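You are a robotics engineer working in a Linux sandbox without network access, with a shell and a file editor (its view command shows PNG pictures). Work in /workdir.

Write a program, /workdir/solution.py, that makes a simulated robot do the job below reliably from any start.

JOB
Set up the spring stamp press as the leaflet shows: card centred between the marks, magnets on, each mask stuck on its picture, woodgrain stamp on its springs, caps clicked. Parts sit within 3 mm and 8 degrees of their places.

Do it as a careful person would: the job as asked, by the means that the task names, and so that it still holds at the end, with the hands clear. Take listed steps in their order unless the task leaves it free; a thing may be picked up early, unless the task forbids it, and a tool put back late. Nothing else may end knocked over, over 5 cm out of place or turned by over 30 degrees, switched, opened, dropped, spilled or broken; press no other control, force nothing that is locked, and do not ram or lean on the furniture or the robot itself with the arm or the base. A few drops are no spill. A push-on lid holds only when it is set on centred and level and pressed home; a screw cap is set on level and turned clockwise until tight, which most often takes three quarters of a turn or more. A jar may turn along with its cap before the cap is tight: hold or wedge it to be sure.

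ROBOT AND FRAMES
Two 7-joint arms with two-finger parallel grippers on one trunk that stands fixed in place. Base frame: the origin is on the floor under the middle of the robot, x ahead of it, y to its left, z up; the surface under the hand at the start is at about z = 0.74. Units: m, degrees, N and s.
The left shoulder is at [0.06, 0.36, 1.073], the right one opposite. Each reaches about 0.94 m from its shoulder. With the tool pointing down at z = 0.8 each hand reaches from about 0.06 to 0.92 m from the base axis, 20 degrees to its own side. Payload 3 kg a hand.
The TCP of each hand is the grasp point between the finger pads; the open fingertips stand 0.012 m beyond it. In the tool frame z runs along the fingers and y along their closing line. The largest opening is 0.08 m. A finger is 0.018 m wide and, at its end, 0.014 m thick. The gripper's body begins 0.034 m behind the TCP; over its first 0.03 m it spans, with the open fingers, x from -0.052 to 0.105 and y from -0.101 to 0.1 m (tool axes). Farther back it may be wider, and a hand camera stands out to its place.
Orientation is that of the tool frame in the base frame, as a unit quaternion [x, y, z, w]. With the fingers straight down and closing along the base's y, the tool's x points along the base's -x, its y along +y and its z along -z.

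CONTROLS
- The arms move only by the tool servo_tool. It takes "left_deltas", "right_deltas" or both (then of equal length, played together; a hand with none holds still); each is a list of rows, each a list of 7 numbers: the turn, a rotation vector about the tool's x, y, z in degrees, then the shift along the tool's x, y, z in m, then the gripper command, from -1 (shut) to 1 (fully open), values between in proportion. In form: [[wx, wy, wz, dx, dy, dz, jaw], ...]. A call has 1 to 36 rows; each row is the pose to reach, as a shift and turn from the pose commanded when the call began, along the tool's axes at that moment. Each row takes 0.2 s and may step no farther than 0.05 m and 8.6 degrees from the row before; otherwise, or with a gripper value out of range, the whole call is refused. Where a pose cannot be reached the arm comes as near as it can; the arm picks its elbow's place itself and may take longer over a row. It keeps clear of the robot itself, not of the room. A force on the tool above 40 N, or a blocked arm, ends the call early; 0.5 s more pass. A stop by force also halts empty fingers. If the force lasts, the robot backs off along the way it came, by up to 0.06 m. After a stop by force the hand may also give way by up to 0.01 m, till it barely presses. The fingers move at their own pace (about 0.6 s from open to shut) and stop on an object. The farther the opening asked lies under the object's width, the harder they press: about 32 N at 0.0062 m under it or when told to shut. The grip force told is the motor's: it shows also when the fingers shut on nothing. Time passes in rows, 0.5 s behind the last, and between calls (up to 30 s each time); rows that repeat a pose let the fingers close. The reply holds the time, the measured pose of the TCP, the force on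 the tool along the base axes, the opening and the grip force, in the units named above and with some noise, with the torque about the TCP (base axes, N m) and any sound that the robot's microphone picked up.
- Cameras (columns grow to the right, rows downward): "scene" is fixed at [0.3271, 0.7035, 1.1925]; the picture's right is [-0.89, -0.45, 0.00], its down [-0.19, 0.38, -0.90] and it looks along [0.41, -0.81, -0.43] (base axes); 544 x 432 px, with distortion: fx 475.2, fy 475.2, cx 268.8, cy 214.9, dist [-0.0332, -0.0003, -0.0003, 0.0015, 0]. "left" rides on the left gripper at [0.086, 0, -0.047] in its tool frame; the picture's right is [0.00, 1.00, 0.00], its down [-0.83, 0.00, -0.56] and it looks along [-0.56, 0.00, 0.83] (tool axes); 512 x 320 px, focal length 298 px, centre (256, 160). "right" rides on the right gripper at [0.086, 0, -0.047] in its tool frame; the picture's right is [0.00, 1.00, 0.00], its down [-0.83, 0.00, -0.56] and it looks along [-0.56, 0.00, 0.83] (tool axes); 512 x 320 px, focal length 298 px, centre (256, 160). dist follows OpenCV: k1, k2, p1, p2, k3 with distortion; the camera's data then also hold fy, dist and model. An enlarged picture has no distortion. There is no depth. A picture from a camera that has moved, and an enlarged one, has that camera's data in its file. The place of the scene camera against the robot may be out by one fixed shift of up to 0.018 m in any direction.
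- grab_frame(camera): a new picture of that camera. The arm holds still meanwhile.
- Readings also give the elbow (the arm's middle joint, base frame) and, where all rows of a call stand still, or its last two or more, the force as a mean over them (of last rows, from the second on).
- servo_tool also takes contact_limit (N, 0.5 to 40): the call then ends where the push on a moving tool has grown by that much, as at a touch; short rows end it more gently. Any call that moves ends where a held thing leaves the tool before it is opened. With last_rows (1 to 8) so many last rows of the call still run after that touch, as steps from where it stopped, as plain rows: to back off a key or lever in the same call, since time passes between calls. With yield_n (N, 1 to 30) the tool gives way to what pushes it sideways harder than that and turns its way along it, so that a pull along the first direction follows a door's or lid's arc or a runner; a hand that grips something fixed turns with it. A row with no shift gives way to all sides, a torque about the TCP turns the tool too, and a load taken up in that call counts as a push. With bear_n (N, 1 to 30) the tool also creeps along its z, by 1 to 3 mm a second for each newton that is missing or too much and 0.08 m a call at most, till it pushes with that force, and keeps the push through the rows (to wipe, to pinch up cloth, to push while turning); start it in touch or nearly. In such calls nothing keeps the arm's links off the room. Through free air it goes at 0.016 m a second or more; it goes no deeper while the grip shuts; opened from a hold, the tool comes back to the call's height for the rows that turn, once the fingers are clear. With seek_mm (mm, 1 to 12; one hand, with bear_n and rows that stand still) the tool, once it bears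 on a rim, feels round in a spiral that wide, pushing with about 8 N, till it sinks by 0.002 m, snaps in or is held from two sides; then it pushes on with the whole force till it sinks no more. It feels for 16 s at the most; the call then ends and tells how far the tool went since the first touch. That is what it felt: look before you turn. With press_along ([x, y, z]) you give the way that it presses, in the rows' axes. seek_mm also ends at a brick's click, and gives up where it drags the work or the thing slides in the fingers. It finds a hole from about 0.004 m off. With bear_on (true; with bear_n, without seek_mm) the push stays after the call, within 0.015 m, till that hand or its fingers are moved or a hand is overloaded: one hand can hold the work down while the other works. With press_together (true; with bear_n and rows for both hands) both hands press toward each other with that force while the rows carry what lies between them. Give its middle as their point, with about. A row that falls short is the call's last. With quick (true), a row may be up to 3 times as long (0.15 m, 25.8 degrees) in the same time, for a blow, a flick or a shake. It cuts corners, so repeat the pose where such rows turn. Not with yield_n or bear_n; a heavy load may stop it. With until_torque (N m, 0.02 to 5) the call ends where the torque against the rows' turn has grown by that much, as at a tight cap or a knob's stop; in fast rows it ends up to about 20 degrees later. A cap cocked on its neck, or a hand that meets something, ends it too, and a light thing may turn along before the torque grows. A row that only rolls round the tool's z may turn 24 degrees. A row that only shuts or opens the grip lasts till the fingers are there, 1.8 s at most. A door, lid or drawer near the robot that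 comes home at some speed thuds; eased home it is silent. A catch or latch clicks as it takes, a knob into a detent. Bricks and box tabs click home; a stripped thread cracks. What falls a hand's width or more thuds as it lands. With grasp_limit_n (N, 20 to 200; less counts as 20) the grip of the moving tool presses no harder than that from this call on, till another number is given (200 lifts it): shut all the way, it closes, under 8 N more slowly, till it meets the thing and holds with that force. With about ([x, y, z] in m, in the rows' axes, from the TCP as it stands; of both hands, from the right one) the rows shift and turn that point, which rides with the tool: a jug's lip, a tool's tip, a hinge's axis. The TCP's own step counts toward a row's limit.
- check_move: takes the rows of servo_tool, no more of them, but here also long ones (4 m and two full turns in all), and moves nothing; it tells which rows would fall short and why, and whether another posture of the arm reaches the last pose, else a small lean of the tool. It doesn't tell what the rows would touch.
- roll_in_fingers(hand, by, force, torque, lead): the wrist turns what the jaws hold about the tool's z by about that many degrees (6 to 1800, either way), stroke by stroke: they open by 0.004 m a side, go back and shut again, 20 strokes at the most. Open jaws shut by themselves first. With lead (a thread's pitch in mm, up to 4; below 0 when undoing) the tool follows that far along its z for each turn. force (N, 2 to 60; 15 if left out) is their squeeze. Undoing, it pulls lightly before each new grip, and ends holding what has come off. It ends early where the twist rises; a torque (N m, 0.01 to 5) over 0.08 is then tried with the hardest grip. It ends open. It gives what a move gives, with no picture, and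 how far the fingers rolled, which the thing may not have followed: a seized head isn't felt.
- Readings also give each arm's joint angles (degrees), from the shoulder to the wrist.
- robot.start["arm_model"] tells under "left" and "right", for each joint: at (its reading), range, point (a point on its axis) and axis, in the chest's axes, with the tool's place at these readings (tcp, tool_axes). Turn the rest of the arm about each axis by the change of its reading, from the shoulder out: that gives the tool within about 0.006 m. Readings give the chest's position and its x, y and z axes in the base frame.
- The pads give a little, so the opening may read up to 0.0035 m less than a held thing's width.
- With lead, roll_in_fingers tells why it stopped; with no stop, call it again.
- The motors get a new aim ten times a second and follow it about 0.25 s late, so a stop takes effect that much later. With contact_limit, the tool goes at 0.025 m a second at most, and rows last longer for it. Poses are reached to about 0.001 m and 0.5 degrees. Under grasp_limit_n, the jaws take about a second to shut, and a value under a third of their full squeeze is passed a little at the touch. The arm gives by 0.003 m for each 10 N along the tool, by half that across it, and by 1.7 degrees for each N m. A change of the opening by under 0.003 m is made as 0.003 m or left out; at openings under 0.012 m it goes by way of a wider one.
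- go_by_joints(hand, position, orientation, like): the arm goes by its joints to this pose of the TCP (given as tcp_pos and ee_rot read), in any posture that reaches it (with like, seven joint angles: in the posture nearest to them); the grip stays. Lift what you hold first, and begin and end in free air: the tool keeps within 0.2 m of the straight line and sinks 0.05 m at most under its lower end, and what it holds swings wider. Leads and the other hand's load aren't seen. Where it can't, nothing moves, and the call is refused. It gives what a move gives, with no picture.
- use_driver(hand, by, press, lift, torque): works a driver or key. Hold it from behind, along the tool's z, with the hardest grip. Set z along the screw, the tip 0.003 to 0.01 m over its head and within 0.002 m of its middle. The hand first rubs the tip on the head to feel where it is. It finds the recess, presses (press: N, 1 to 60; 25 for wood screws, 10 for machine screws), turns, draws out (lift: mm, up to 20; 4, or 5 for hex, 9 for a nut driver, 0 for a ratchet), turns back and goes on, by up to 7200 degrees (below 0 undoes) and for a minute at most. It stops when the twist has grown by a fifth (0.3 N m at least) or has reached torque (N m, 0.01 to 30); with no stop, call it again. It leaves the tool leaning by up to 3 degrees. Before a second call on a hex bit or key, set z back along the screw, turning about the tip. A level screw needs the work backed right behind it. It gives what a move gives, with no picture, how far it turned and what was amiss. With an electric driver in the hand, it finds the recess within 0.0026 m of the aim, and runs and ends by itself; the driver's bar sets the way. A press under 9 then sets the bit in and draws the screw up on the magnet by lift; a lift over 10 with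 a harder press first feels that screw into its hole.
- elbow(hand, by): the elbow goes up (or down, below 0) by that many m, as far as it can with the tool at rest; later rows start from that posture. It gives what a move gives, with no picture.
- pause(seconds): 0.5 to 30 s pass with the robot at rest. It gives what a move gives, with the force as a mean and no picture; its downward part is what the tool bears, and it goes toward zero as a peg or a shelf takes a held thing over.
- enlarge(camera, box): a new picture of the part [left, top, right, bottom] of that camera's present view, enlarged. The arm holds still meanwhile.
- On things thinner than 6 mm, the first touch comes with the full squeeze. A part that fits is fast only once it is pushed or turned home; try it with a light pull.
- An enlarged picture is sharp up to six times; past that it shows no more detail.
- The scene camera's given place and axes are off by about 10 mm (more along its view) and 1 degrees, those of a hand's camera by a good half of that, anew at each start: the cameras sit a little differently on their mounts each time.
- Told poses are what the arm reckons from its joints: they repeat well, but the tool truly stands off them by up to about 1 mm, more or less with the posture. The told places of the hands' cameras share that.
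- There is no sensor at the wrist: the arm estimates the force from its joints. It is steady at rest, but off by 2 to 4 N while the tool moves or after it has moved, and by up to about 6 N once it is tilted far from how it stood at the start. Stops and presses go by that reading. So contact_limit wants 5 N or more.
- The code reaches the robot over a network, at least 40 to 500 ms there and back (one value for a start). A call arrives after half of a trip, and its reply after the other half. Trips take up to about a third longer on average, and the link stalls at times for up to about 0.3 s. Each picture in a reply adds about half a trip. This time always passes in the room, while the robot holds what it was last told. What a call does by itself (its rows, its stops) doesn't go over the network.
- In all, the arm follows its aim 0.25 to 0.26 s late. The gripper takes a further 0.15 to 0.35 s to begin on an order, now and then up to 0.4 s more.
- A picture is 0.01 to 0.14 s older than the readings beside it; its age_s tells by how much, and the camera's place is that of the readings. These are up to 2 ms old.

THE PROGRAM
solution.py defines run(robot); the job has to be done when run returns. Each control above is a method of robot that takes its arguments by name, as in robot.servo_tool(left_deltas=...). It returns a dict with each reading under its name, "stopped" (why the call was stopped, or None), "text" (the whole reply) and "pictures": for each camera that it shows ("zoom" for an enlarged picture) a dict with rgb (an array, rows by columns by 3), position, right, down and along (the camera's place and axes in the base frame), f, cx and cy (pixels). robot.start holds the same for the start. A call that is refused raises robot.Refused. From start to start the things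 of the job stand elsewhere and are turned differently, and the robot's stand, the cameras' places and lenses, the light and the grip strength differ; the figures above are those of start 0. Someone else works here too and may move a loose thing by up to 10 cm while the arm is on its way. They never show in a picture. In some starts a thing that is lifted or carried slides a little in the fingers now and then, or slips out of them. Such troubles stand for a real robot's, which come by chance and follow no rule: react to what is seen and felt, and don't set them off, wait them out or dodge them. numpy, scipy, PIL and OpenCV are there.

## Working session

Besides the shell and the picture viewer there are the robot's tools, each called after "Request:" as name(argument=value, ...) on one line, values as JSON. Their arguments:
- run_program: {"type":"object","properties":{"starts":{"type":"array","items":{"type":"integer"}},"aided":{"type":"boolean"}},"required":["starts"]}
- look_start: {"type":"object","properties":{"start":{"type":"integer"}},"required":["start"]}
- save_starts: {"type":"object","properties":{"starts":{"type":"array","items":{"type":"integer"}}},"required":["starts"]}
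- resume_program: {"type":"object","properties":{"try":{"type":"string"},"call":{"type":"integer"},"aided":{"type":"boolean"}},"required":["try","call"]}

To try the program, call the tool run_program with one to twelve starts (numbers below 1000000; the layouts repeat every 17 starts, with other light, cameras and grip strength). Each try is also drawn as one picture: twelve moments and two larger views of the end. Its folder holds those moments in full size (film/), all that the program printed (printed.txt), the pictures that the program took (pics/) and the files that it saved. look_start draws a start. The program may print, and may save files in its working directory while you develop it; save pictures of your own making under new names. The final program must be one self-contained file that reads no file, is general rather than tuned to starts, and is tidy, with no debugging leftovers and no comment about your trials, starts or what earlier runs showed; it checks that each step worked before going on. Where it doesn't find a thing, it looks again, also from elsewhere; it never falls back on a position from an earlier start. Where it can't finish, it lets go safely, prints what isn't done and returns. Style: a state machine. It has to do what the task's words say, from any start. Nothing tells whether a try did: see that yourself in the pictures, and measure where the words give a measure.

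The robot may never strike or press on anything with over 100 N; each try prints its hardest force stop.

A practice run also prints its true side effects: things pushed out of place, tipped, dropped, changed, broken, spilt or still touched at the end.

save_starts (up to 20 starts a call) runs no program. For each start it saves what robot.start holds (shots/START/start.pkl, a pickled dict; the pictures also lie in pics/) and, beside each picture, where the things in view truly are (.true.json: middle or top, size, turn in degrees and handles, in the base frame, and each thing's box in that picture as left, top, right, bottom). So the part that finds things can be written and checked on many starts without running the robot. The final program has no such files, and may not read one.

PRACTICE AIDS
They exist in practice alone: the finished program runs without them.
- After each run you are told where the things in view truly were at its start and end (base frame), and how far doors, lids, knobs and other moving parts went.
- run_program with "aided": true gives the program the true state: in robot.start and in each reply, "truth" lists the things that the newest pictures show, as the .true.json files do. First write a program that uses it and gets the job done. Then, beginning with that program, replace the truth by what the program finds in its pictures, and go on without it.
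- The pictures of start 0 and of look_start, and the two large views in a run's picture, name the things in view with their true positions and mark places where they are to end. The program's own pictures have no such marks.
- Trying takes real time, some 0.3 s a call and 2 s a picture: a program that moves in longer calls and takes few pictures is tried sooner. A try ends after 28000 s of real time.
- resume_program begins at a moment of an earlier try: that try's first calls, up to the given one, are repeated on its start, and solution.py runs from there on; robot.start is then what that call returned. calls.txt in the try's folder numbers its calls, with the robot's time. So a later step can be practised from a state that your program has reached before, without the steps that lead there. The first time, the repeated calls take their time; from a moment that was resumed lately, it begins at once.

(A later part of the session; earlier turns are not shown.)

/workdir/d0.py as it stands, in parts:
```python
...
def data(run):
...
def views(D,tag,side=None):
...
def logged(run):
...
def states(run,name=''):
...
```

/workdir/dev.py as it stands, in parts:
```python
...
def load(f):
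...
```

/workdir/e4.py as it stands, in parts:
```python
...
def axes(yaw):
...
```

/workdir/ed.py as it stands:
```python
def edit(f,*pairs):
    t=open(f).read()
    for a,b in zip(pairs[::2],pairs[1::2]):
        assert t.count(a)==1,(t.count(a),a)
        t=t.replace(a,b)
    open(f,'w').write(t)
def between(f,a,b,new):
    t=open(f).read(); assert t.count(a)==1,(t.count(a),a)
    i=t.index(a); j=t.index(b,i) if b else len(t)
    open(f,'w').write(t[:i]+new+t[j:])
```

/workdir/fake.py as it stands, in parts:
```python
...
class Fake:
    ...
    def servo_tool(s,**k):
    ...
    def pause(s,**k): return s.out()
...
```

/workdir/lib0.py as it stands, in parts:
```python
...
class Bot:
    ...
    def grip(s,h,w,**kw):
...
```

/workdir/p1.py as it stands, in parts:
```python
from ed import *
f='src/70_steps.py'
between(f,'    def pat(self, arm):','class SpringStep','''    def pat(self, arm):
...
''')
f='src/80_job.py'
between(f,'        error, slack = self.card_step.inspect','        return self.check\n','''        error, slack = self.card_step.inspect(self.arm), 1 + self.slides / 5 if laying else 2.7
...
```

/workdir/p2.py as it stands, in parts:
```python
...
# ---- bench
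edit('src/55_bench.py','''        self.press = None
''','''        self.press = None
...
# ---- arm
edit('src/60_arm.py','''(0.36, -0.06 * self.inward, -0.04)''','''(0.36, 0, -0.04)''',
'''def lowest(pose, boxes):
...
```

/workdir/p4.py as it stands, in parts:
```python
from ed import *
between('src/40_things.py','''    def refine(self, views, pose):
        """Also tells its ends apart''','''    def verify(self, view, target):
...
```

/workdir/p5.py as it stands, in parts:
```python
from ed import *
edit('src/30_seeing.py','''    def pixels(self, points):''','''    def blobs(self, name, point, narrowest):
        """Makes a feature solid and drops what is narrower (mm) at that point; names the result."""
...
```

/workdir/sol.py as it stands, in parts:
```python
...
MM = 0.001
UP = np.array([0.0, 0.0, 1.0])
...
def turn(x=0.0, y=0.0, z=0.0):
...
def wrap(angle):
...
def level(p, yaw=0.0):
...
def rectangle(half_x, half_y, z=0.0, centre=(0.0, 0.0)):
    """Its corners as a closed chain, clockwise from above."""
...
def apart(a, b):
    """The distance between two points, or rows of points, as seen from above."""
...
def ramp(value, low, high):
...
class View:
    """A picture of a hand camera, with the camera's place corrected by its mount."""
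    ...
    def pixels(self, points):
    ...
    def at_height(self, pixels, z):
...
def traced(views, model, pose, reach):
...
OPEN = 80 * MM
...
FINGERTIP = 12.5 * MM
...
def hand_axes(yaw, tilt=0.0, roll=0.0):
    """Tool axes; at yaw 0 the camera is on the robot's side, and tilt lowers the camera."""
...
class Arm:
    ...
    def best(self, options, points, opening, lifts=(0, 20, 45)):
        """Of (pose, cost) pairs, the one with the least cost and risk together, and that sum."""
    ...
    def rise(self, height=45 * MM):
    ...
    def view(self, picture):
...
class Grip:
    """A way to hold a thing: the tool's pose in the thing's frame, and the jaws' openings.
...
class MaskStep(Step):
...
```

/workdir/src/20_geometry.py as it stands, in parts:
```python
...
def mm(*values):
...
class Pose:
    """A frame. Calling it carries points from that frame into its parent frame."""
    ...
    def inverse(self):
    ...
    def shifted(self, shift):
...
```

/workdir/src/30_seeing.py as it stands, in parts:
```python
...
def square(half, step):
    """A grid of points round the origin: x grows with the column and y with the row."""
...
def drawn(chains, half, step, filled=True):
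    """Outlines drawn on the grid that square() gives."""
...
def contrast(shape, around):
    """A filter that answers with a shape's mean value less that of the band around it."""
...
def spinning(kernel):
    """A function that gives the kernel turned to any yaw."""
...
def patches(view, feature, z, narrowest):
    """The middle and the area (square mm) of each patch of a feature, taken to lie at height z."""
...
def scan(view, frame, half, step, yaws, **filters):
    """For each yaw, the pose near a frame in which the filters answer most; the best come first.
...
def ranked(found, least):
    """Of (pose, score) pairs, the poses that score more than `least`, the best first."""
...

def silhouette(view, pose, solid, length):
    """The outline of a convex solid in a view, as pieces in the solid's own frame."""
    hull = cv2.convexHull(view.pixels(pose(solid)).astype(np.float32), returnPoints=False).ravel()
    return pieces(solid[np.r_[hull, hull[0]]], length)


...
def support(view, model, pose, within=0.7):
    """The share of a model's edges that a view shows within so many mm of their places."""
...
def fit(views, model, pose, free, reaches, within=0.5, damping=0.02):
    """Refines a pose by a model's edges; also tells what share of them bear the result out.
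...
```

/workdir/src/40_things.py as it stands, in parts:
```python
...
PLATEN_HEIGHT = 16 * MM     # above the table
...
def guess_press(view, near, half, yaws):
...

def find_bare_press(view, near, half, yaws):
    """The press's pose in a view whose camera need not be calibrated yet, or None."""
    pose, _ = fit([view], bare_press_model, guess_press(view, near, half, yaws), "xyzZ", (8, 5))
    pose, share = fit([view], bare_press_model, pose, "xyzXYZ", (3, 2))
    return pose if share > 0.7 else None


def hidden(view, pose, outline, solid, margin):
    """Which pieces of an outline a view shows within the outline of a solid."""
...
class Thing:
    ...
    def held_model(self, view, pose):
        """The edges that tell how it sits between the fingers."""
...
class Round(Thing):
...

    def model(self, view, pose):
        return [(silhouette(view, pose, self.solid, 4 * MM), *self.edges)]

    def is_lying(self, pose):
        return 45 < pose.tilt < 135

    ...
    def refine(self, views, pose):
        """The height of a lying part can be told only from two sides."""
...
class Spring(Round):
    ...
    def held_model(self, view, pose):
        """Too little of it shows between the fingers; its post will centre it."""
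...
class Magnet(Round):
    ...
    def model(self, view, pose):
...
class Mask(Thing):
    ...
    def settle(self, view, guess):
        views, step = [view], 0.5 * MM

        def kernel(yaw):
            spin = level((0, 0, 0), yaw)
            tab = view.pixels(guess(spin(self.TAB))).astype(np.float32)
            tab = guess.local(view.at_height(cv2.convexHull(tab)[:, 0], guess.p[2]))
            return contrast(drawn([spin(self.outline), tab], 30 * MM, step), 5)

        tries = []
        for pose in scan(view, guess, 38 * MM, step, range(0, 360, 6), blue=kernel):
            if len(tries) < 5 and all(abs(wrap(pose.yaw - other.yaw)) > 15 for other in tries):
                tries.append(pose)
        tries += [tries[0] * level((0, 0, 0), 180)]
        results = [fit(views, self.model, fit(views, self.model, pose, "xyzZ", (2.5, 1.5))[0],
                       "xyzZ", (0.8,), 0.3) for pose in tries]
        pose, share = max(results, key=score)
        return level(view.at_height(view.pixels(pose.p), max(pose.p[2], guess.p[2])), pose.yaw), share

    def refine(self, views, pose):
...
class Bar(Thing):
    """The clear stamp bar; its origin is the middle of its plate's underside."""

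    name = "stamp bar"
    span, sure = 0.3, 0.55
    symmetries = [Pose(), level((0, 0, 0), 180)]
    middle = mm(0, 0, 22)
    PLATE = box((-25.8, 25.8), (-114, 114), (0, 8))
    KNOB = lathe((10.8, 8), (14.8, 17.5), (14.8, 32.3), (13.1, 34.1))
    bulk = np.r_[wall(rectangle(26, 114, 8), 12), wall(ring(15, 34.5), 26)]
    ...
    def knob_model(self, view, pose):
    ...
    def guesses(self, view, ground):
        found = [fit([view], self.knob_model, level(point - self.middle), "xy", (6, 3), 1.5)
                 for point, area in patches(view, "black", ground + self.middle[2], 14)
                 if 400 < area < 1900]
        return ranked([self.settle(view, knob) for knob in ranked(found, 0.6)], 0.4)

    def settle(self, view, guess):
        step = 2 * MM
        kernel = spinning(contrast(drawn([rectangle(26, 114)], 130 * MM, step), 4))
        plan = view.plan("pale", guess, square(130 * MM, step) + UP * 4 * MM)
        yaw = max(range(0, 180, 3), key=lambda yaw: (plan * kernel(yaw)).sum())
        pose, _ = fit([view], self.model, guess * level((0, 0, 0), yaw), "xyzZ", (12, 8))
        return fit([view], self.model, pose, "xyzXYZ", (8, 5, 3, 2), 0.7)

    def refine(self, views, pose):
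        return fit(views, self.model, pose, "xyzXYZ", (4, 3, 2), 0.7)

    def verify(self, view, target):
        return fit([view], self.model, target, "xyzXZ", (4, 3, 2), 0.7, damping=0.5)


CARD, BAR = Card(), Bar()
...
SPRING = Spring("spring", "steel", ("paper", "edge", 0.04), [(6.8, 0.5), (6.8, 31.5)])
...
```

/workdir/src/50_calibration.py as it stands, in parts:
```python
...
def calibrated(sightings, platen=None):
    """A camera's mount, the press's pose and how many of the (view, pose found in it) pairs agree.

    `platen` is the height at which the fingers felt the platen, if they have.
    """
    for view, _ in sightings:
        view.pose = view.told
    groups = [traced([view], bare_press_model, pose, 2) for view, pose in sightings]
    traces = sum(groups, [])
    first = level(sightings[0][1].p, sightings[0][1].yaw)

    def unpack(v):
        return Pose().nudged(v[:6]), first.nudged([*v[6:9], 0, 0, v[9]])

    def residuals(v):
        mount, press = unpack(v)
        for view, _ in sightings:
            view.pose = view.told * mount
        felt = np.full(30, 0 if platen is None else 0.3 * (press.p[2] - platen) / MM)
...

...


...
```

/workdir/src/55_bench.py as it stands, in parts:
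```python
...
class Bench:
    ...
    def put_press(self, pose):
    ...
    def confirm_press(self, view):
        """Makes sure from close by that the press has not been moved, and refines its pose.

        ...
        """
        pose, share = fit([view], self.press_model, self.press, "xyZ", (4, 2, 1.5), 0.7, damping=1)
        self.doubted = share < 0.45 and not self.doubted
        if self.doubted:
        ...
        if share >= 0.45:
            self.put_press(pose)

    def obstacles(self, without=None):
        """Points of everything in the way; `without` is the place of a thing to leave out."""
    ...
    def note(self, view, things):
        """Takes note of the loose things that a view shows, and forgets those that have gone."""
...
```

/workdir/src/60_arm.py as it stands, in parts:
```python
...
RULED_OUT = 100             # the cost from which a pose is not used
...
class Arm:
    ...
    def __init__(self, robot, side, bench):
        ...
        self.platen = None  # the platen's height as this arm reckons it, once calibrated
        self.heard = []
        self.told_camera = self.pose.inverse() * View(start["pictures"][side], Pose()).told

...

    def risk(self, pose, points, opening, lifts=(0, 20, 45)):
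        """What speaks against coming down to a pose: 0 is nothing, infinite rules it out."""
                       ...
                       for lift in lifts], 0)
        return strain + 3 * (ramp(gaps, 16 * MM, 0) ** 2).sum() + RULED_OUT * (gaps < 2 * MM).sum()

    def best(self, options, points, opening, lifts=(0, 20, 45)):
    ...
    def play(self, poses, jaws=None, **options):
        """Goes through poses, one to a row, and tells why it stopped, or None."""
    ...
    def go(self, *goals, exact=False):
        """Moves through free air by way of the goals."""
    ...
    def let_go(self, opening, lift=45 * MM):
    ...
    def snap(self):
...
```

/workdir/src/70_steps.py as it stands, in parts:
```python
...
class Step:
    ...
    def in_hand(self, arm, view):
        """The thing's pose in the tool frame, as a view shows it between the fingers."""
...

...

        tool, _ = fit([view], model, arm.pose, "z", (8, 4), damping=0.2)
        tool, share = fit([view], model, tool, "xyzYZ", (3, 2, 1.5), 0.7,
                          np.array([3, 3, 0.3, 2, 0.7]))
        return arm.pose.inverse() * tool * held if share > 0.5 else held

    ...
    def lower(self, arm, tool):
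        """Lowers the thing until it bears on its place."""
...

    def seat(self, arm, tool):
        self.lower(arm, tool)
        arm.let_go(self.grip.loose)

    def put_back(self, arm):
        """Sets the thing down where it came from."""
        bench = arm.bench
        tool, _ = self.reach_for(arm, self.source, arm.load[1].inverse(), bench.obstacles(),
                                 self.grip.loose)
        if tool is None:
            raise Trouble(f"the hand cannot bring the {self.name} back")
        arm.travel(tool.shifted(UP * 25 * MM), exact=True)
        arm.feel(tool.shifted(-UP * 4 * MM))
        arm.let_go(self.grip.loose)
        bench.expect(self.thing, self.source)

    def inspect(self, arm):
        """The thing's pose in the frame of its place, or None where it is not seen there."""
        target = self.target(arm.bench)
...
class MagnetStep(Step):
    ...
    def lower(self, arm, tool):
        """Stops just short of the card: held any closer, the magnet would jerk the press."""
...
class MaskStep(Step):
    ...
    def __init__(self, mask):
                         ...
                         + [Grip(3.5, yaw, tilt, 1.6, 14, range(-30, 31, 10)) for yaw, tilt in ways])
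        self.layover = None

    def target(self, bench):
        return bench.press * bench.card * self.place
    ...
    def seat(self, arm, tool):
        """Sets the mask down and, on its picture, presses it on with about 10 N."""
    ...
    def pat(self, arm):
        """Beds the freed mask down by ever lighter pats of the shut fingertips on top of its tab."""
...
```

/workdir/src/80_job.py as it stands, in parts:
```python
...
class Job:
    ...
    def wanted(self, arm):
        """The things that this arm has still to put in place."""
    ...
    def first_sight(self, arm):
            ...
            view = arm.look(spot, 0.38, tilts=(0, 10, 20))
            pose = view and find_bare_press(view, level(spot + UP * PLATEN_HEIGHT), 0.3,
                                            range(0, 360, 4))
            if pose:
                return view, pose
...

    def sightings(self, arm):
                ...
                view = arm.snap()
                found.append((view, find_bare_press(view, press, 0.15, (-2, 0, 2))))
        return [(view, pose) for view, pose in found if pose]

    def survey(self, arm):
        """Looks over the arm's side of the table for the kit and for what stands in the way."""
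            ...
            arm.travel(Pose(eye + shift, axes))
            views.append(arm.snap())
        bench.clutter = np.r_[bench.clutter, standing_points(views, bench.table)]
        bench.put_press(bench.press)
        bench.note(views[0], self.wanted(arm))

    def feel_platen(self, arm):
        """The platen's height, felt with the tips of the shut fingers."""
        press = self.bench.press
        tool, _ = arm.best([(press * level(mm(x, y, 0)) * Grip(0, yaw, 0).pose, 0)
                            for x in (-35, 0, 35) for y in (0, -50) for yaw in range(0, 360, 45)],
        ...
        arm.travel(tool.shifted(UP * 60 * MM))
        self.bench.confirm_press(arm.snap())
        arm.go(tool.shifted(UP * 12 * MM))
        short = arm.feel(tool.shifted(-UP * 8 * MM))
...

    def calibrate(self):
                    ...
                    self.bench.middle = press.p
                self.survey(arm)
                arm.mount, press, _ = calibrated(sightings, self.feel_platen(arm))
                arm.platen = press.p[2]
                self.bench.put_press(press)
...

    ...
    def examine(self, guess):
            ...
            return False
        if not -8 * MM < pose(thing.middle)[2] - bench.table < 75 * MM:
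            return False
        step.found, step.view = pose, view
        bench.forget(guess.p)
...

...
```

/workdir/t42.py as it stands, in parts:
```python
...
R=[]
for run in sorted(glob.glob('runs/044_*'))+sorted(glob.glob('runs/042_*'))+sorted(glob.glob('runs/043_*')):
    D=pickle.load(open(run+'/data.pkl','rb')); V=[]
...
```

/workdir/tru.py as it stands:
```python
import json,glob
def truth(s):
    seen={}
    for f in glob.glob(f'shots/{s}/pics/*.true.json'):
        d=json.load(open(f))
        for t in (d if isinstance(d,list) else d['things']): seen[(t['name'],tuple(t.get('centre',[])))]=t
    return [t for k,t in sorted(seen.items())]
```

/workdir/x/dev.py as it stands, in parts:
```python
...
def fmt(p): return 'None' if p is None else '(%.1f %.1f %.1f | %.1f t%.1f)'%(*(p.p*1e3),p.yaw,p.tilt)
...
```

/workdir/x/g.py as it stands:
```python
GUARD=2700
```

View /workdir/v/a.png

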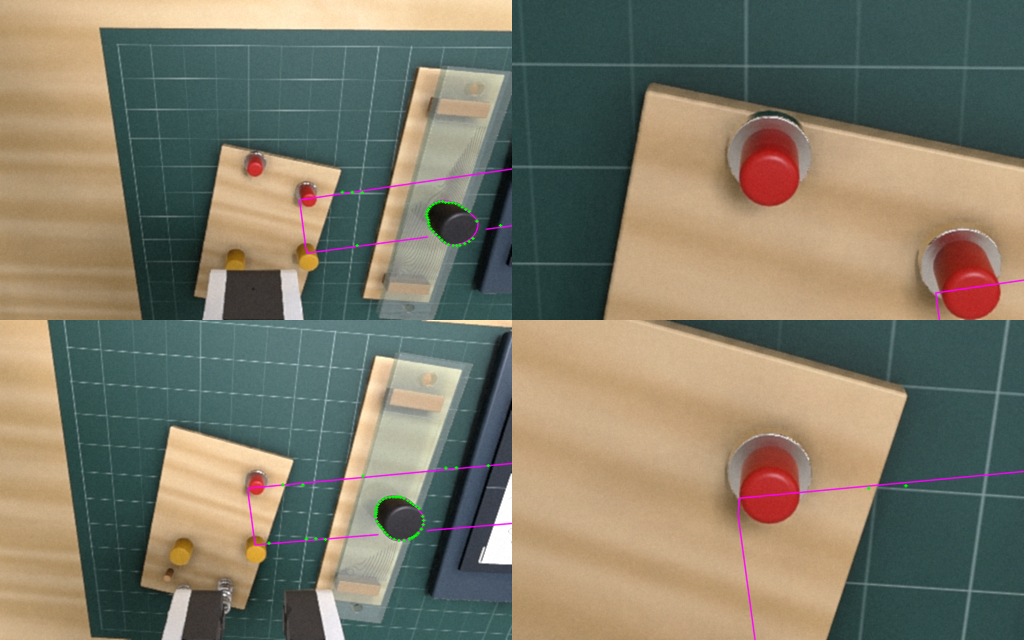

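```bash
cd /workdir && python3 - <<'EOF'
from ed import *
edit('src/30_seeing.py','''def silhouette(view, pose, solid, length):''','''def unlike(poses, count, period=360):
    """The first few of these poses that are turned well away from one another."""
    chosen = []
    for pose in poses:
        turns = [abs(wrap((pose.yaw - other.yaw) * 360 / period)) * period / 360 for other in chosen]
        if len(chosen) < count and min(turns, default=period) > 15:
            chosen.append(pose)
    return chosen


def silhouette(view, pose, solid, length):''')
between('src/40_things.py','''        tries = []
        for pose in scan''','''        tries += [tries[0]''','''        tries = unlike(scan(view, guess, 38 * MM, step, range(0, 360, 6), blue=kernel), 5)
''')
EOF
sed -n '/def between/,/^$/p' ed.py; grep -n -A8 "tries = unlike" src/40_things.py
cat > t46.py <<'EOF'
from d0 import *
def rim_model(view,pose): return BAR.model(view,pose)[1:]
def cands(view,guess,n=4):
    step=2*MM; kernel=spinning(contrast(drawn([rectangle(26,114)],130*MM,step),4))
    plan=view.plan("pale",guess,square(130*MM,step)+UP*4*MM)
    W=ranked([(guess*level((0,0,0),y),(plan*kernel(y)).sum()) for y in range(0,180,3)],-np.inf)
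    out=[]
    for g in unlike(W,n,180):
        pose,_=fit([view],BAR.model,g,"xyzZ",(12,8)); pose,s=fit([view],BAR.model,pose,"xyzXYZ",(8,5,3,2),0.7)
        out.append((pose,s,support(view,rim_model,pose)))
    return out
for run in sorted(glob.glob('runs/044_*'))+sorted(glob.glob('runs/042_*'))+sorted(glob.glob('runs/039_*')):
    V=[v for v in logged(run[5:]) if v.side=='right' and v.tag.startswith(('find','calib'))]; V=V[7:8]+V[11:]; o=''
    for v in V[:9]:
        t=[t for t in v.truth or [] if 'stamp bar' in t['name']]
        if not t: continue
        t=level(t[0]['centre'],t[0]['yaw'])
        found=[fit([v],BAR.knob_model,level(p-BAR.middle),"xy",(6,3),1.5) for p,a in patches(v,"black",.748+BAR.middle[2],14) if 400<a<1900]
        for k in ranked(found,.6):
            C=cands(v,k); ok=[apart(c[0].p,t.p)<.02 and abs(wrap(2*(c[0].yaw-t.yaw)))<12 for c in C]
            o+=' |'+' '.join('%s%.0f/%.0f'%('*'*int(g),c[1]*100,c[2]*100) for g,c in zip(ok,C) if g or c[2]>.2)
    print(run[7:].replace('_start','_'),o)
EOF
./build && time python3 t46.py
```

```text
def between(f,a,b,new):
    t=open(f).read(); assert t.count(a)==1,(t.count(a),a)
    i=t.index(a); j=t.index(b,i) if b else len(t)
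    open(f,'w').write(t[:i]+new+t[j:])
224:        tries = unlike(scan(view, guess, 38 * MM, step, range(0, 360, 6), blue=kernel), 5)
225-        tries += [tries[0] * level((0, 0, 0), 180)]
226-        results = [fit(views, self.model, fit(views, self.model, pose, "xyzZ", (2.5, 1.5))[0],
227-                       "xyzZ", (0.8,), 0.3) for pose in tries]
228-        pose, share = max(results, key=score)
229-        return level(view.at_height(view.pixels(pose.p), max(pose.p[2], guess.p[2])), pose.yaw), share
230-
231-    def refine(self, views, pose):
232-        return fit(views, self.model, pose, "xyzZ", (2.5, 1.5, 0.8))
4_1  |*90/83 *87/79 |56/29 *88/84 |*81/71 *83/70
4_10  |*90/83 *87/79 |56/29 *88/84 |*81/71 *83/70
4_11  |*98/96 |*89/98 |34/24 25/21 |*88/85
4_13  |*96/93 54/22 |*88/80 |*93/88
4_4  |*88/95 *59/27
4_6  |*100/100
4_8  |*96/93 53/20 |*88/98 *88/98 |*86/98 *86/98
2_10  |*91/85 *91/85 | |*82/82 *82/82 38/22 |59/30 *81/74
2_11  |*93/96 |*84/83 |*87/86
2_12  |*97/97 49/26 |*96/100 44/26 |51/28 *96/100
2_13  |*95/91 55/22 |*87/80 |*93/89
2_14  |*91/97 |29/22 23/21
2_4  |*85/100 *59/29 |
2_6  |36/20
2_7  |*100/100 | |*83/97 43/29
9_0  |*99/99 *52/24 |41/24 *97/100 |*96/100 *73/40 |*99/100 56/23 |*96/96 52/21
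9_2 
9_3  |*87/91
9_5  |*96/94 *47/19 |*94/95 |*84/79 *55/22 |*100/100 55/23
9_8  |*95/91 54/22
9_9 
real	0m21.644s
user	0m20.480s
sys	0m1.162s
```

```bash
cd /workdir && python3 - <<'EOF'
from ed import *
between('src/40_things.py','''        plan = view.plan("pale", guess, square(130''','''    def refine(self, views, pose):
        return fit(views, self.model, pose, "xyzXYZ"''','''        plan = view.plan("pale", guess, square(130 * MM, step) + UP * 4 * MM)
        ways = [(guess * level((0, 0, 0), yaw), (plan * kernel(yaw)).sum())
                for yaw in range(0, 180, 3)]
        results = []
        for way in unlike(ranked(ways, -np.inf), 4, 180):
            pose, _ = fit([view], self.model, way, "xyzZ", (12, 8))
            pose, share = fit([view], self.model, pose, "xyzXYZ", (8, 5, 3, 2), 0.7)
            results.append((pose, min(share, 0.1 + support(view, self.plate_model, pose))))
        return max(results, key=score)

''')
edit('src/40_things.py','''    def model(self, view, pose):
        rim = silhouette(view, pose, self.PLATE, 8 * MM)
        rim = rim[~hidden(view, pose, rim, self.KNOB, MM)]
        return self.knob_model(view, pose) + [(rim, "pale", "edge", 0.02)]
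''','''    def plate_model(self, view, pose):
        rim = silhouette(view, pose, self.PLATE, 8 * MM)
        return [(rim[~hidden(view, pose, rim, self.KNOB, MM)], "pale", "edge", 0.02)]

    def model(self, view, pose):
        return self.knob_model(view, pose) + self.plate_model(view, pose)
''','''for knob in ranked(found, 0.6)], 0.4)''','''for knob in ranked(found, 0.6)], 0.45)''')
edit('src/50_calibration.py','''    for view, _ in sightings:
        view.pose = view.told
    groups = [traced([view], bare_press_model, pose, 2) for view, pose in sightings]
''','''    groups = [traced([view], bare_press_model, pose, 2) for view, pose in sightings]
''')
edit('src/55_bench.py','''        pose, share = fit([view], self.press_model, self.press, "xyZ", (4, 2, 1.5), 0.7, damping=1)
''','''        pose, share = fit([view], self.press_model, self.press, "xyzZ", (4, 2, 1.5), 0.7,
                          np.array([1, 1, 0.5, 1]))
''','''            self.put_press(pose)

    def obstacles''','''            self.put_press(level((*pose.p[:2], self.press.p[2]), pose.yaw))

    def obstacles''')
edit('src/60_arm.py','''    def risk(self, pose, points, opening, lifts=(0, 20, 45)):''','''    def risk(self, pose, points, opening, lifts=(0, 20, 45)):''',
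'''        return strain + 3 * (ramp(gaps, 16 * MM, 0) ** 2).sum() + RULED_OUT * (gaps < 2 * MM).sum()
''','''        too_close = (gaps < (1 if self.load else 3) * MM).sum()
        return strain + 3 * (ramp(gaps, 16 * MM, 0) ** 2).sum() + RULED_OUT * too_close
''','''        self.heard = []
''','''        self.drift = np.zeros(3)    # how far off, in the tool frame, it tends to set masks down
        self.heard = []
''')
between('src/70_steps.py','''        tool, _ = fit([view], model, arm.pose, "z", (8, 4)''','''        return arm.pose.inverse() * tool * held if''','''        fits = []
        for slid in (0, 3, 6):
            tool, share = fit([view], model, arm.pose * Pose(mm(0, 0, slid)), "xyzYZ", (3, 2, 1.5),
                              0.7, np.array([3, 3, 0.3, 2, 0.7]))
            fits.append((tool, share - slid / 100))
        tool, share = max(fits, key=score)
''')
edit('src/70_steps.py','''        self.layover = None

    def target''','''        self.layover = self.seating = None

    def target''','''    def seat(self, arm, tool):
        """Sets the mask down and, on its picture, presses it on with about 10 N."""
        self.lower(arm, tool)
        if not self.layover:
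            arm.play([arm.pose.shifted(-UP * z * MM) for z in (2, 4, 5, 5, 5, 5, 2, 0.5)])
        arm.let_go(self.grip.loose, 22 * MM)
        if not self.layover:
            self.pat(arm)
''','''    def seat(self, arm, tool):
        """Sets the mask down and, on its picture, presses it on with about 10 N."""
        if self.layover:
            return super().seat(arm, tool)
        self.lower(arm, tool.shifted(-tool.axes @ arm.drift))
        arm.play([arm.pose.shifted(-UP * z * MM) for z in (2, 4, 5, 5, 5, 5, 2, 0.5)])
        arm.let_go(self.grip.loose, 22 * MM)
        self.seating = tool
        return self.pat(arm)

    def inspect(self, arm):
        """Also learns from the mask just set down how to aim the next one."""
        error = super().inspect(arm)
        if error and self.seating and norm(error.p) < 4.5 * MM:
            arm.drift += 0.6 * error.p @ self.target(arm.bench).axes.T @ self.seating.axes
        self.seating = None
        return error
''')
edit('src/80_job.py','''        bench.note(views[0], self.wanted(arm))

    def feel_platen(self, arm):
        """The platen's height, felt with the tips of the shut fingers."""
''','''        bench.note(views[0], self.wanted(arm))
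        return views

    def feel_platen(self, arm, views):
        """The platen's height, felt with the shut fingertips; adds a close view of it to `views`."""
''','''        self.bench.confirm_press(arm.snap())
        arm.go(tool.shifted(UP * 12 * MM))''','''        views.append(arm.snap())
        self.bench.confirm_press(views[-1])
        arm.go(tool.shifted(UP * 12 * MM))''',
'''                self.survey(arm)
                arm.mount, press, _ = calibrated(sightings, self.feel_platen(arm))
''','''                views = [view for view, _ in sightings] + self.survey(arm)
                platen = self.feel_platen(arm, views)
                sightings = [(view, refit_bare_press(view, press)) for view in views]
                arm.mount, press, _ = calibrated([pair for pair in sightings if pair[1]], platen)
''','''        if not -8 * MM < pose(thing.middle)[2] - bench.table < 75 * MM:
            return False
''','''        if not -12 * MM < pose(thing.middle)[2] - bench.table < 75 * MM:
            return False
        sunk = max(bench.table - pose(thing.bulk)[:, 2].min(), 0)
        pose = Pose(view.at_height(view.pixels(pose.p), pose.p[2] + sunk), pose.axes)
''')
edit('src/40_things.py','''def find_bare_press(view, near, half, yaws):
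    """The press's pose in a view whose camera need not be calibrated yet, or None."""
    pose, _ = fit([view], bare_press_model, guess_press(view, near, half, yaws), "xyzZ", (8, 5))
''','''def fit_bare_press(view, guess):
    """The press's pose in a view whose camera need not be calibrated yet, or None."""
    pose, _ = fit([view], bare_press_model, guess, "xyzZ", (8, 5))
''')
edit('src/80_job.py','refit_bare_press','fit_bare_press','''            pose = view and find_bare_press(view, level(spot + UP * PLATEN_HEIGHT), 0.3,
                                            range(0, 360, 4))
''','''            near = level(spot + UP * PLATEN_HEIGHT)
            pose = view and fit_bare_press(view, guess_press(view, near, 0.3, range(0, 360, 4)))
''','''                found.append((view, find_bare_press(view, press, 0.15, (-2, 0, 2))))
''','''                guess = guess_press(view, press, 0.15, (-2, 0, 2))
                found.append((view, fit_bare_press(view, guess)))
''')
EOF
sed -n '/^def wall/,/^$/p' src/20_geometry.py; ./build
cat > t47.py <<'EOF'
from d0 import *
import d0
def old_in_hand(arm,view):
    thing,held=arm.load
    def model(view,tool): return [(held(o),*rest) for o,*rest in thing.held_model(view,tool*held)]
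    tool,_=fit([view],model,arm.pose,"z",(8,4),damping=0.2)
    tool,share=fit([view],model,tool,"xyzYZ",(3,2,1.5),0.7,np.array([3,3,0.3,2,0.7]))
    return arm.pose.inverse()*tool*held if share>0.5 else held
TN={'magnet':'knob magnet','spring':'coil','cap':'post cap','stamp bar':'stamp bar'}
n=0
for run in sorted(glob.glob('runs/04[1234]_*')+glob.glob('runs/039_*')):
    C=[v for v in logged(run[5:]+'/') if v.tag.startswith('carry') and v.load] if 0 else None
    D=pickle.load(open(run+'/data.pkl','rb')); C=[]
    for e in D['log']:
        if 'mount' in e and e['tag'].startswith('carry') and e['load']:
            v=View(e['pic'],Pose(*e['mount']),Pose(*e['tool']),e['fingers']); v.truth=e['truth']; v.load=Pose(*e['load']); C.append(v)
    for J in states(run[5:],'seat'):
        st,arm=J.step,J.arm
        if not st.grip or st.thing is SPRING or not C: continue
        v=min(C,key=lambda v:norm(v.tool.p-arm.pose.p))
        if norm(v.tool.p-arm.pose.p)>1e-3: continue
        arm.load=st.thing,v.load; a,b=old_in_hand(arm,v),st.in_hand(arm,v); n+=1
        if norm(a.p-b.p)>.0008:
            T=[t for t in v.truth if TN.get(st.thing.name,st.name) in t['name']]; c=mm(0,0,{'magnet':10,'cap':9,'stamp bar':15.5}.get(st.thing.name,8))
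            e=lambda h:min((((arm.pose*h)(c)-t['centre'])*1e3 for t in T),key=norm).round(1) if T else None
            print(run[5:],st.name,'old',e(a),'new',e(b))
print(n)
EOF
time python3 t47.py
```

```text
def wall(chain, height):
    """Points all over the upright wall, so many millimetres high, below a chain."""
    rim = pieces(chain, 4 * MM)[:, 0]
    return np.concatenate([rim - UP * depth * MM for depth in np.arange(0, height, 4)])

041_start8 stamp bar old [-0.5  0.3 -0.9] new [ 2.   1.9 -3.4]
043_start2 beech mask old [0.1 0.8 1.6] new [ 0.1 -0.3  1.5]
044_start1 large acorn mask old [-0.8  0.6  0.1] new [0.7 0.4 1. ]
044_start4 large acorn mask old [ 0.4  2.5 10.7] new [ 0.6 -1.3  0.2]
137
real	0m18.923s
user	0m15.522s
sys	0m2.404s
```

```bash
cd /workdir && sed -i 's|share - slid / 100|share - slid / 40|' src/70_steps.py && ./build && python3 t47.py; cat x/nomask.py x/drop.py
```

```text
041_start8 stamp bar old [-0.5  0.3 -0.9] new [ 2.   1.9 -3.4]
043_start2 beech mask old [0.1 0.8 1.6] new [ 0.1 -0.3  1.5]
044_start1 large acorn mask old [-0.8  0.6  0.1] new [0.7 0.4 1. ]
044_start4 large acorn mask old [ 0.4  2.5 10.7] new [0.7 0.  3.8]
137
_leaflet=leaflet
def leaflet(): return [s for s in _leaflet() if not isinstance(s,MaskStep)]
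GUARD=1300
# forced drops, once for each kind in DROPS
DROPS=globals().get('DROPS',['magnet','spring','cap']); _carry=Step.carry
def _dropping(s,arm):
    if s.thing.name in DROPS and not getattr(s,'layover',None):
        DROPS.remove(s.thing.name); rng=np.random.default_rng(); b=arm.bench; k=rng.uniform(.15,.8)
        p=arm.pose.p*(1-k)+s.target(b).p*k; p[2]=b.table+rng.uniform(.085,.11)
        arm.travel(Pose(p,hand_axes(arm.azimuth(p)+rng.uniform(-30,30),rng.choice([20,28]) if isinstance(s.thing,Round) else 5)))
        d=turn(z=rng.uniform(0,360))@mm(12,0,0); arm.load=None; arm.play([arm.pose.shifted(d*i) for i in range(1,5)],[0,.05,.05,.05])
        open('log.txt','a').write(''); raise Trouble('DROP at %s'%p.round(3))
    return _carry(s,arm)
Step.carry=_dropping
```

```bash
cd /workdir && python3 - <<'EOF'
from ed import *
between('src/70_steps.py','''        fits = []
        for slid in''','''        return arm.pose.inverse() * tool * held if''','''        fits = []
        for slid in (0, 3, 6):
            tool, _ = fit([view], model, arm.pose * Pose(mm(0, 0, slid)), "z", (3,), damping=0.2)
            tool, share = fit([view], model, tool, "xyzYZ", (3, 2, 1.5), 0.7,
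                              np.array([3, 3, 0.3, 2, 0.7]))
            fits.append((tool, share - slid / 200))
        tool, share = max(fits, key=score)
''')
EOF
./build; sed -i "s/        if norm(a.p-b.p)>.0008:/        if norm(a.p-b.p)>.0008 or (run[5:],st.name) in (('041_start8','stamp bar'),('044_start4','large acorn mask')):/" t47.py; python3 t47.py
```

```text
039_start9 stamp bar old [0.  0.2 0.1] new [ 0.3  0.5 -1.2]
041_start8 stamp bar old [-0.7  0.1  0. ] new [-0.7  0.1  0. ]
041_start8 stamp bar old [ 1.8  1.8 -3.1] new [ 1.8  1.8 -3.1]
041_start8 stamp bar old [-0.5  0.3 -0.9] new [-0.5  0.3 -0.9]
042_start6 beech mask old [-0.5 -0.1  0.9] new [ 1.4  0.3 -0.9]
044_start1 large acorn mask old [-0.8  0.6  0.1] new [0.7 0.4 1. ]
044_start4 large acorn mask old [ 0.4  2.5 10.7] new [ 0.5 -1.4  0.2]
044_start4 large acorn mask old [ 0.3  0.7 -0.2] new [ 0.3  0.7 -0.2]
137
```

```bash
cd /workdir && cat > x/calm.py <<'EOF'
# dev only: keeps tapping by timing so that the run stays quick; logs which taps work
_std=MaskStep.pat
def _pat(self,arm):
    robot=arm.robot; rng=np.random.default_rng(); out=open('taps.txt','a'); b=arm.bench
    def cost(): arm.reading=robot.pause(seconds=.5); return robot.real/max(robot.took,.1)
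    acorn='acorn' in self.name
    if not acorn: _std(self,arm)
    last=cost(); print('#',self.name[:5],'std' if not acorn else 'released','%.1f'%last,file=out,flush=True)
    tg=self.target(b); top=tg*Pose(mm(0,0,16.4)); pts=b.obstacles()
    def pose(kind,off):
        opts=[]
        for yaw,tilt in ([(y,0) for y in (90,270)] if kind=='across' else list(itertools.product((0,180),self.TILTS))):
            if kind=='sheet': tool=tg*Grip(0,yaw,tilt).pose
            else: tool=top*Pose(axes=hand_axes(yaw,tilt))*Pose(mm(9*np.sign(tilt),off,0)+(0,0,FINGERTIP)).inverse()
            opts.append((tool,abs(tilt)/10))
        return arm.best(opts,pts,.009 if kind=='sheet' else 0)[0]
    kinds=['sheet',str(rng.choice(['along','across']))]; rng.shuffle(kinds); n=0; wake=2 if 'small' in self.name else 0; moved=False
    for kind in kinds*4:
        if last<5 and (not wake or n>7): break
        t0=pose(kind,3)
        if t0 is None: continue
        hi=Pose((*t0.p[:2],top.p[2]+FINGERTIP+.008),t0.axes); arm.jaw=.009 if kind=='sheet' else 0; moved=True
        arm.go(Pose((*arm.pose.p[:2],hi.p[2]),arm.pose.axes),hi,hi,exact=True); arm.go(t0.shifted(UP*.003))
        for k in range(4):
            if last<5 and (not wake or n>7): break
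            n+=1; tool=t0; d=rng.choice([.8,1.3,1.9,2.6]); lx,ly=rng.choice([-1.5,0,1.5],2)*(kind!='sheet'); rate=rng.choice([4,.4])
            if last<5: d,rate=5,4; wake-=1
            tool=top*Pose(axes=turn(x=lx,y=ly))*top.inverse()*t0
            arm.play([tool.shifted(UP*z*MM) for z in (3,0,-min(d,2),-d,-d,-d)]); dz=(arm.pose.p[2]-tool.p[2])*1e3; c0=robot.real/robot.took
            base=arm.aim; zs=list(np.arange(-d+rate,.3,rate))+[3]
            arm.reading=robot.servo_tool(left_deltas=[[0,0,0,*map(float,base.axes.T@(UP*(z+d)*MM)),float(2*arm.jaw/OPEN-1)] for z in zs]); arm.aim=tool.shifted(UP*3*MM)
            c=cost(); print(self.name[:5],kind,round(180-t0.tilt),lx,ly,d,rate,'%.1f %.1f %.1f %.1f'%(dz,c0,last,c),file=out,flush=True); last=c
    if moved: arm.rise(25*MM)
MaskStep.pat=_pat
EOF
echo "GUARD=3300" > x/g.py; ./build x/dev.py x/log.py x/g.py && N=200 timeout 280 python3 fake.py 039_start9 2>&1 | tail -5; python3 t35.py 044_start10:large | cut -c1-50;  cat > t48.py <<'EOF'
from d0 import *
for run in sorted(glob.glob('runs/044_*')):
    o=''
    for J in states(run[5:],'pick'):
        s=J.step
        if 'mask' in s.name:
            J.bench.seen.pop(BAR,None); p=s.plan(J.arm); o+=' %s:%s'%(s.name[:3],p and 'w%.0f/%.0f%s'%(p[0].width*1e3,180-p[1].tilt,'L'*bool(s.layover)))
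    print(run[5:],o)
EOF
python3 t48.py; ./build x/dev.py x/log.py x/calm.py x/g.py
```

```text
calib !the press do not agree recov calib !the press do not agree recov calib !the press do not agree recov SKIP card begin find pick carry !no longer where it was recov calib !the press do not agree 
044_start10 large (769.8 284.4 747.7 | -103.3 t0.0
  w12 yaw90 t-30: reach|f4  w12 yaw90 t-15: b11|f4
044_start1  bee:w12/0 bir:w2/10 map:w2/20 sma:w2/5 lar:w2/25
044_start10  bee:w12/0 bir:w2/5L bir:w12/0 map:w12/5 sma:w2/5 lar:w2/25
044_start11  bee:w12/10 bee:w12/10 bee:w12/10
044_start13  bee:w12/10 bee:w12/0 bee:w12/0 bee:w12/0
044_start4  bee:w12/0 bir:w12/10 map:w12/5 sma:w12/0 lar:w2/20 lar:w2/20
044_start6  bee:w12/0 bir:w2/20 map:w12/5 sma:w12/0 lar:w2/20
044_start8  bee:w12/5 bir:w12/5 map:w12/5 sma:w2/5 lar:w2/15
```

```bash
cd /workdir && cat > t49.py <<'EOF'
from d0 import *
for run in ('044_start13','044_start4'):
    D=pickle.load(open('runs/'+run+'/data.pkl','rb')); V=[]
    for e in D['log']:
        if 'mount' in e and e['tag'].startswith('calibrate') and e['side']=='left': V.append(View(e['pic'],Pose(*e['mount']),Pose(*e['tool']),e['fingers']))
    J=next(states(run,'find')); P=level((*V[0].pose.p[:2],0))
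    P=Pose(*[e for e in D['log'] if e['tag'].startswith('calibrate') and e.get('press')][-1]['press'])
    S=[(v,fit_bare_press(v,P)) for v in V[:7]]; m,p,n=calibrated(S); print(n,fmt(p),fmt(m))
    for v in V[7:]: v.pose=v.told*m
    S=[(v,fit_bare_press(v,p)) for v in V]; print([bool(s[1]) for s in S]); m,p,n=calibrated([s for s in S if s[1]],J.arms['left'].platen); print(n,fmt(p),fmt(m))
EOF
python3 t49.py
```

```text
7 (755.4 23.9 755.9 | -82.3 t0.0) (-3.1 6.2 -10.7 | -0.2 t0.6)
[True, True, True, True, True, True, True, True, True, True, True]
11 (755.5 23.8 755.8 | -82.9 t0.0) (-3.2 6.3 -10.7 | 0.5 t0.6)
7 (611.3 -74.3 756.1 | -85.8 t0.0) (-7.6 -1.7 -1.9 | -0.1 t0.4)
[True, True, True, True, True, True, True, True, True, True, True]
11 (611.3 -74.3 756.2 | -85.9 t0.0) (-7.4 -1.6 -1.9 | 0.1 t0.4)
```

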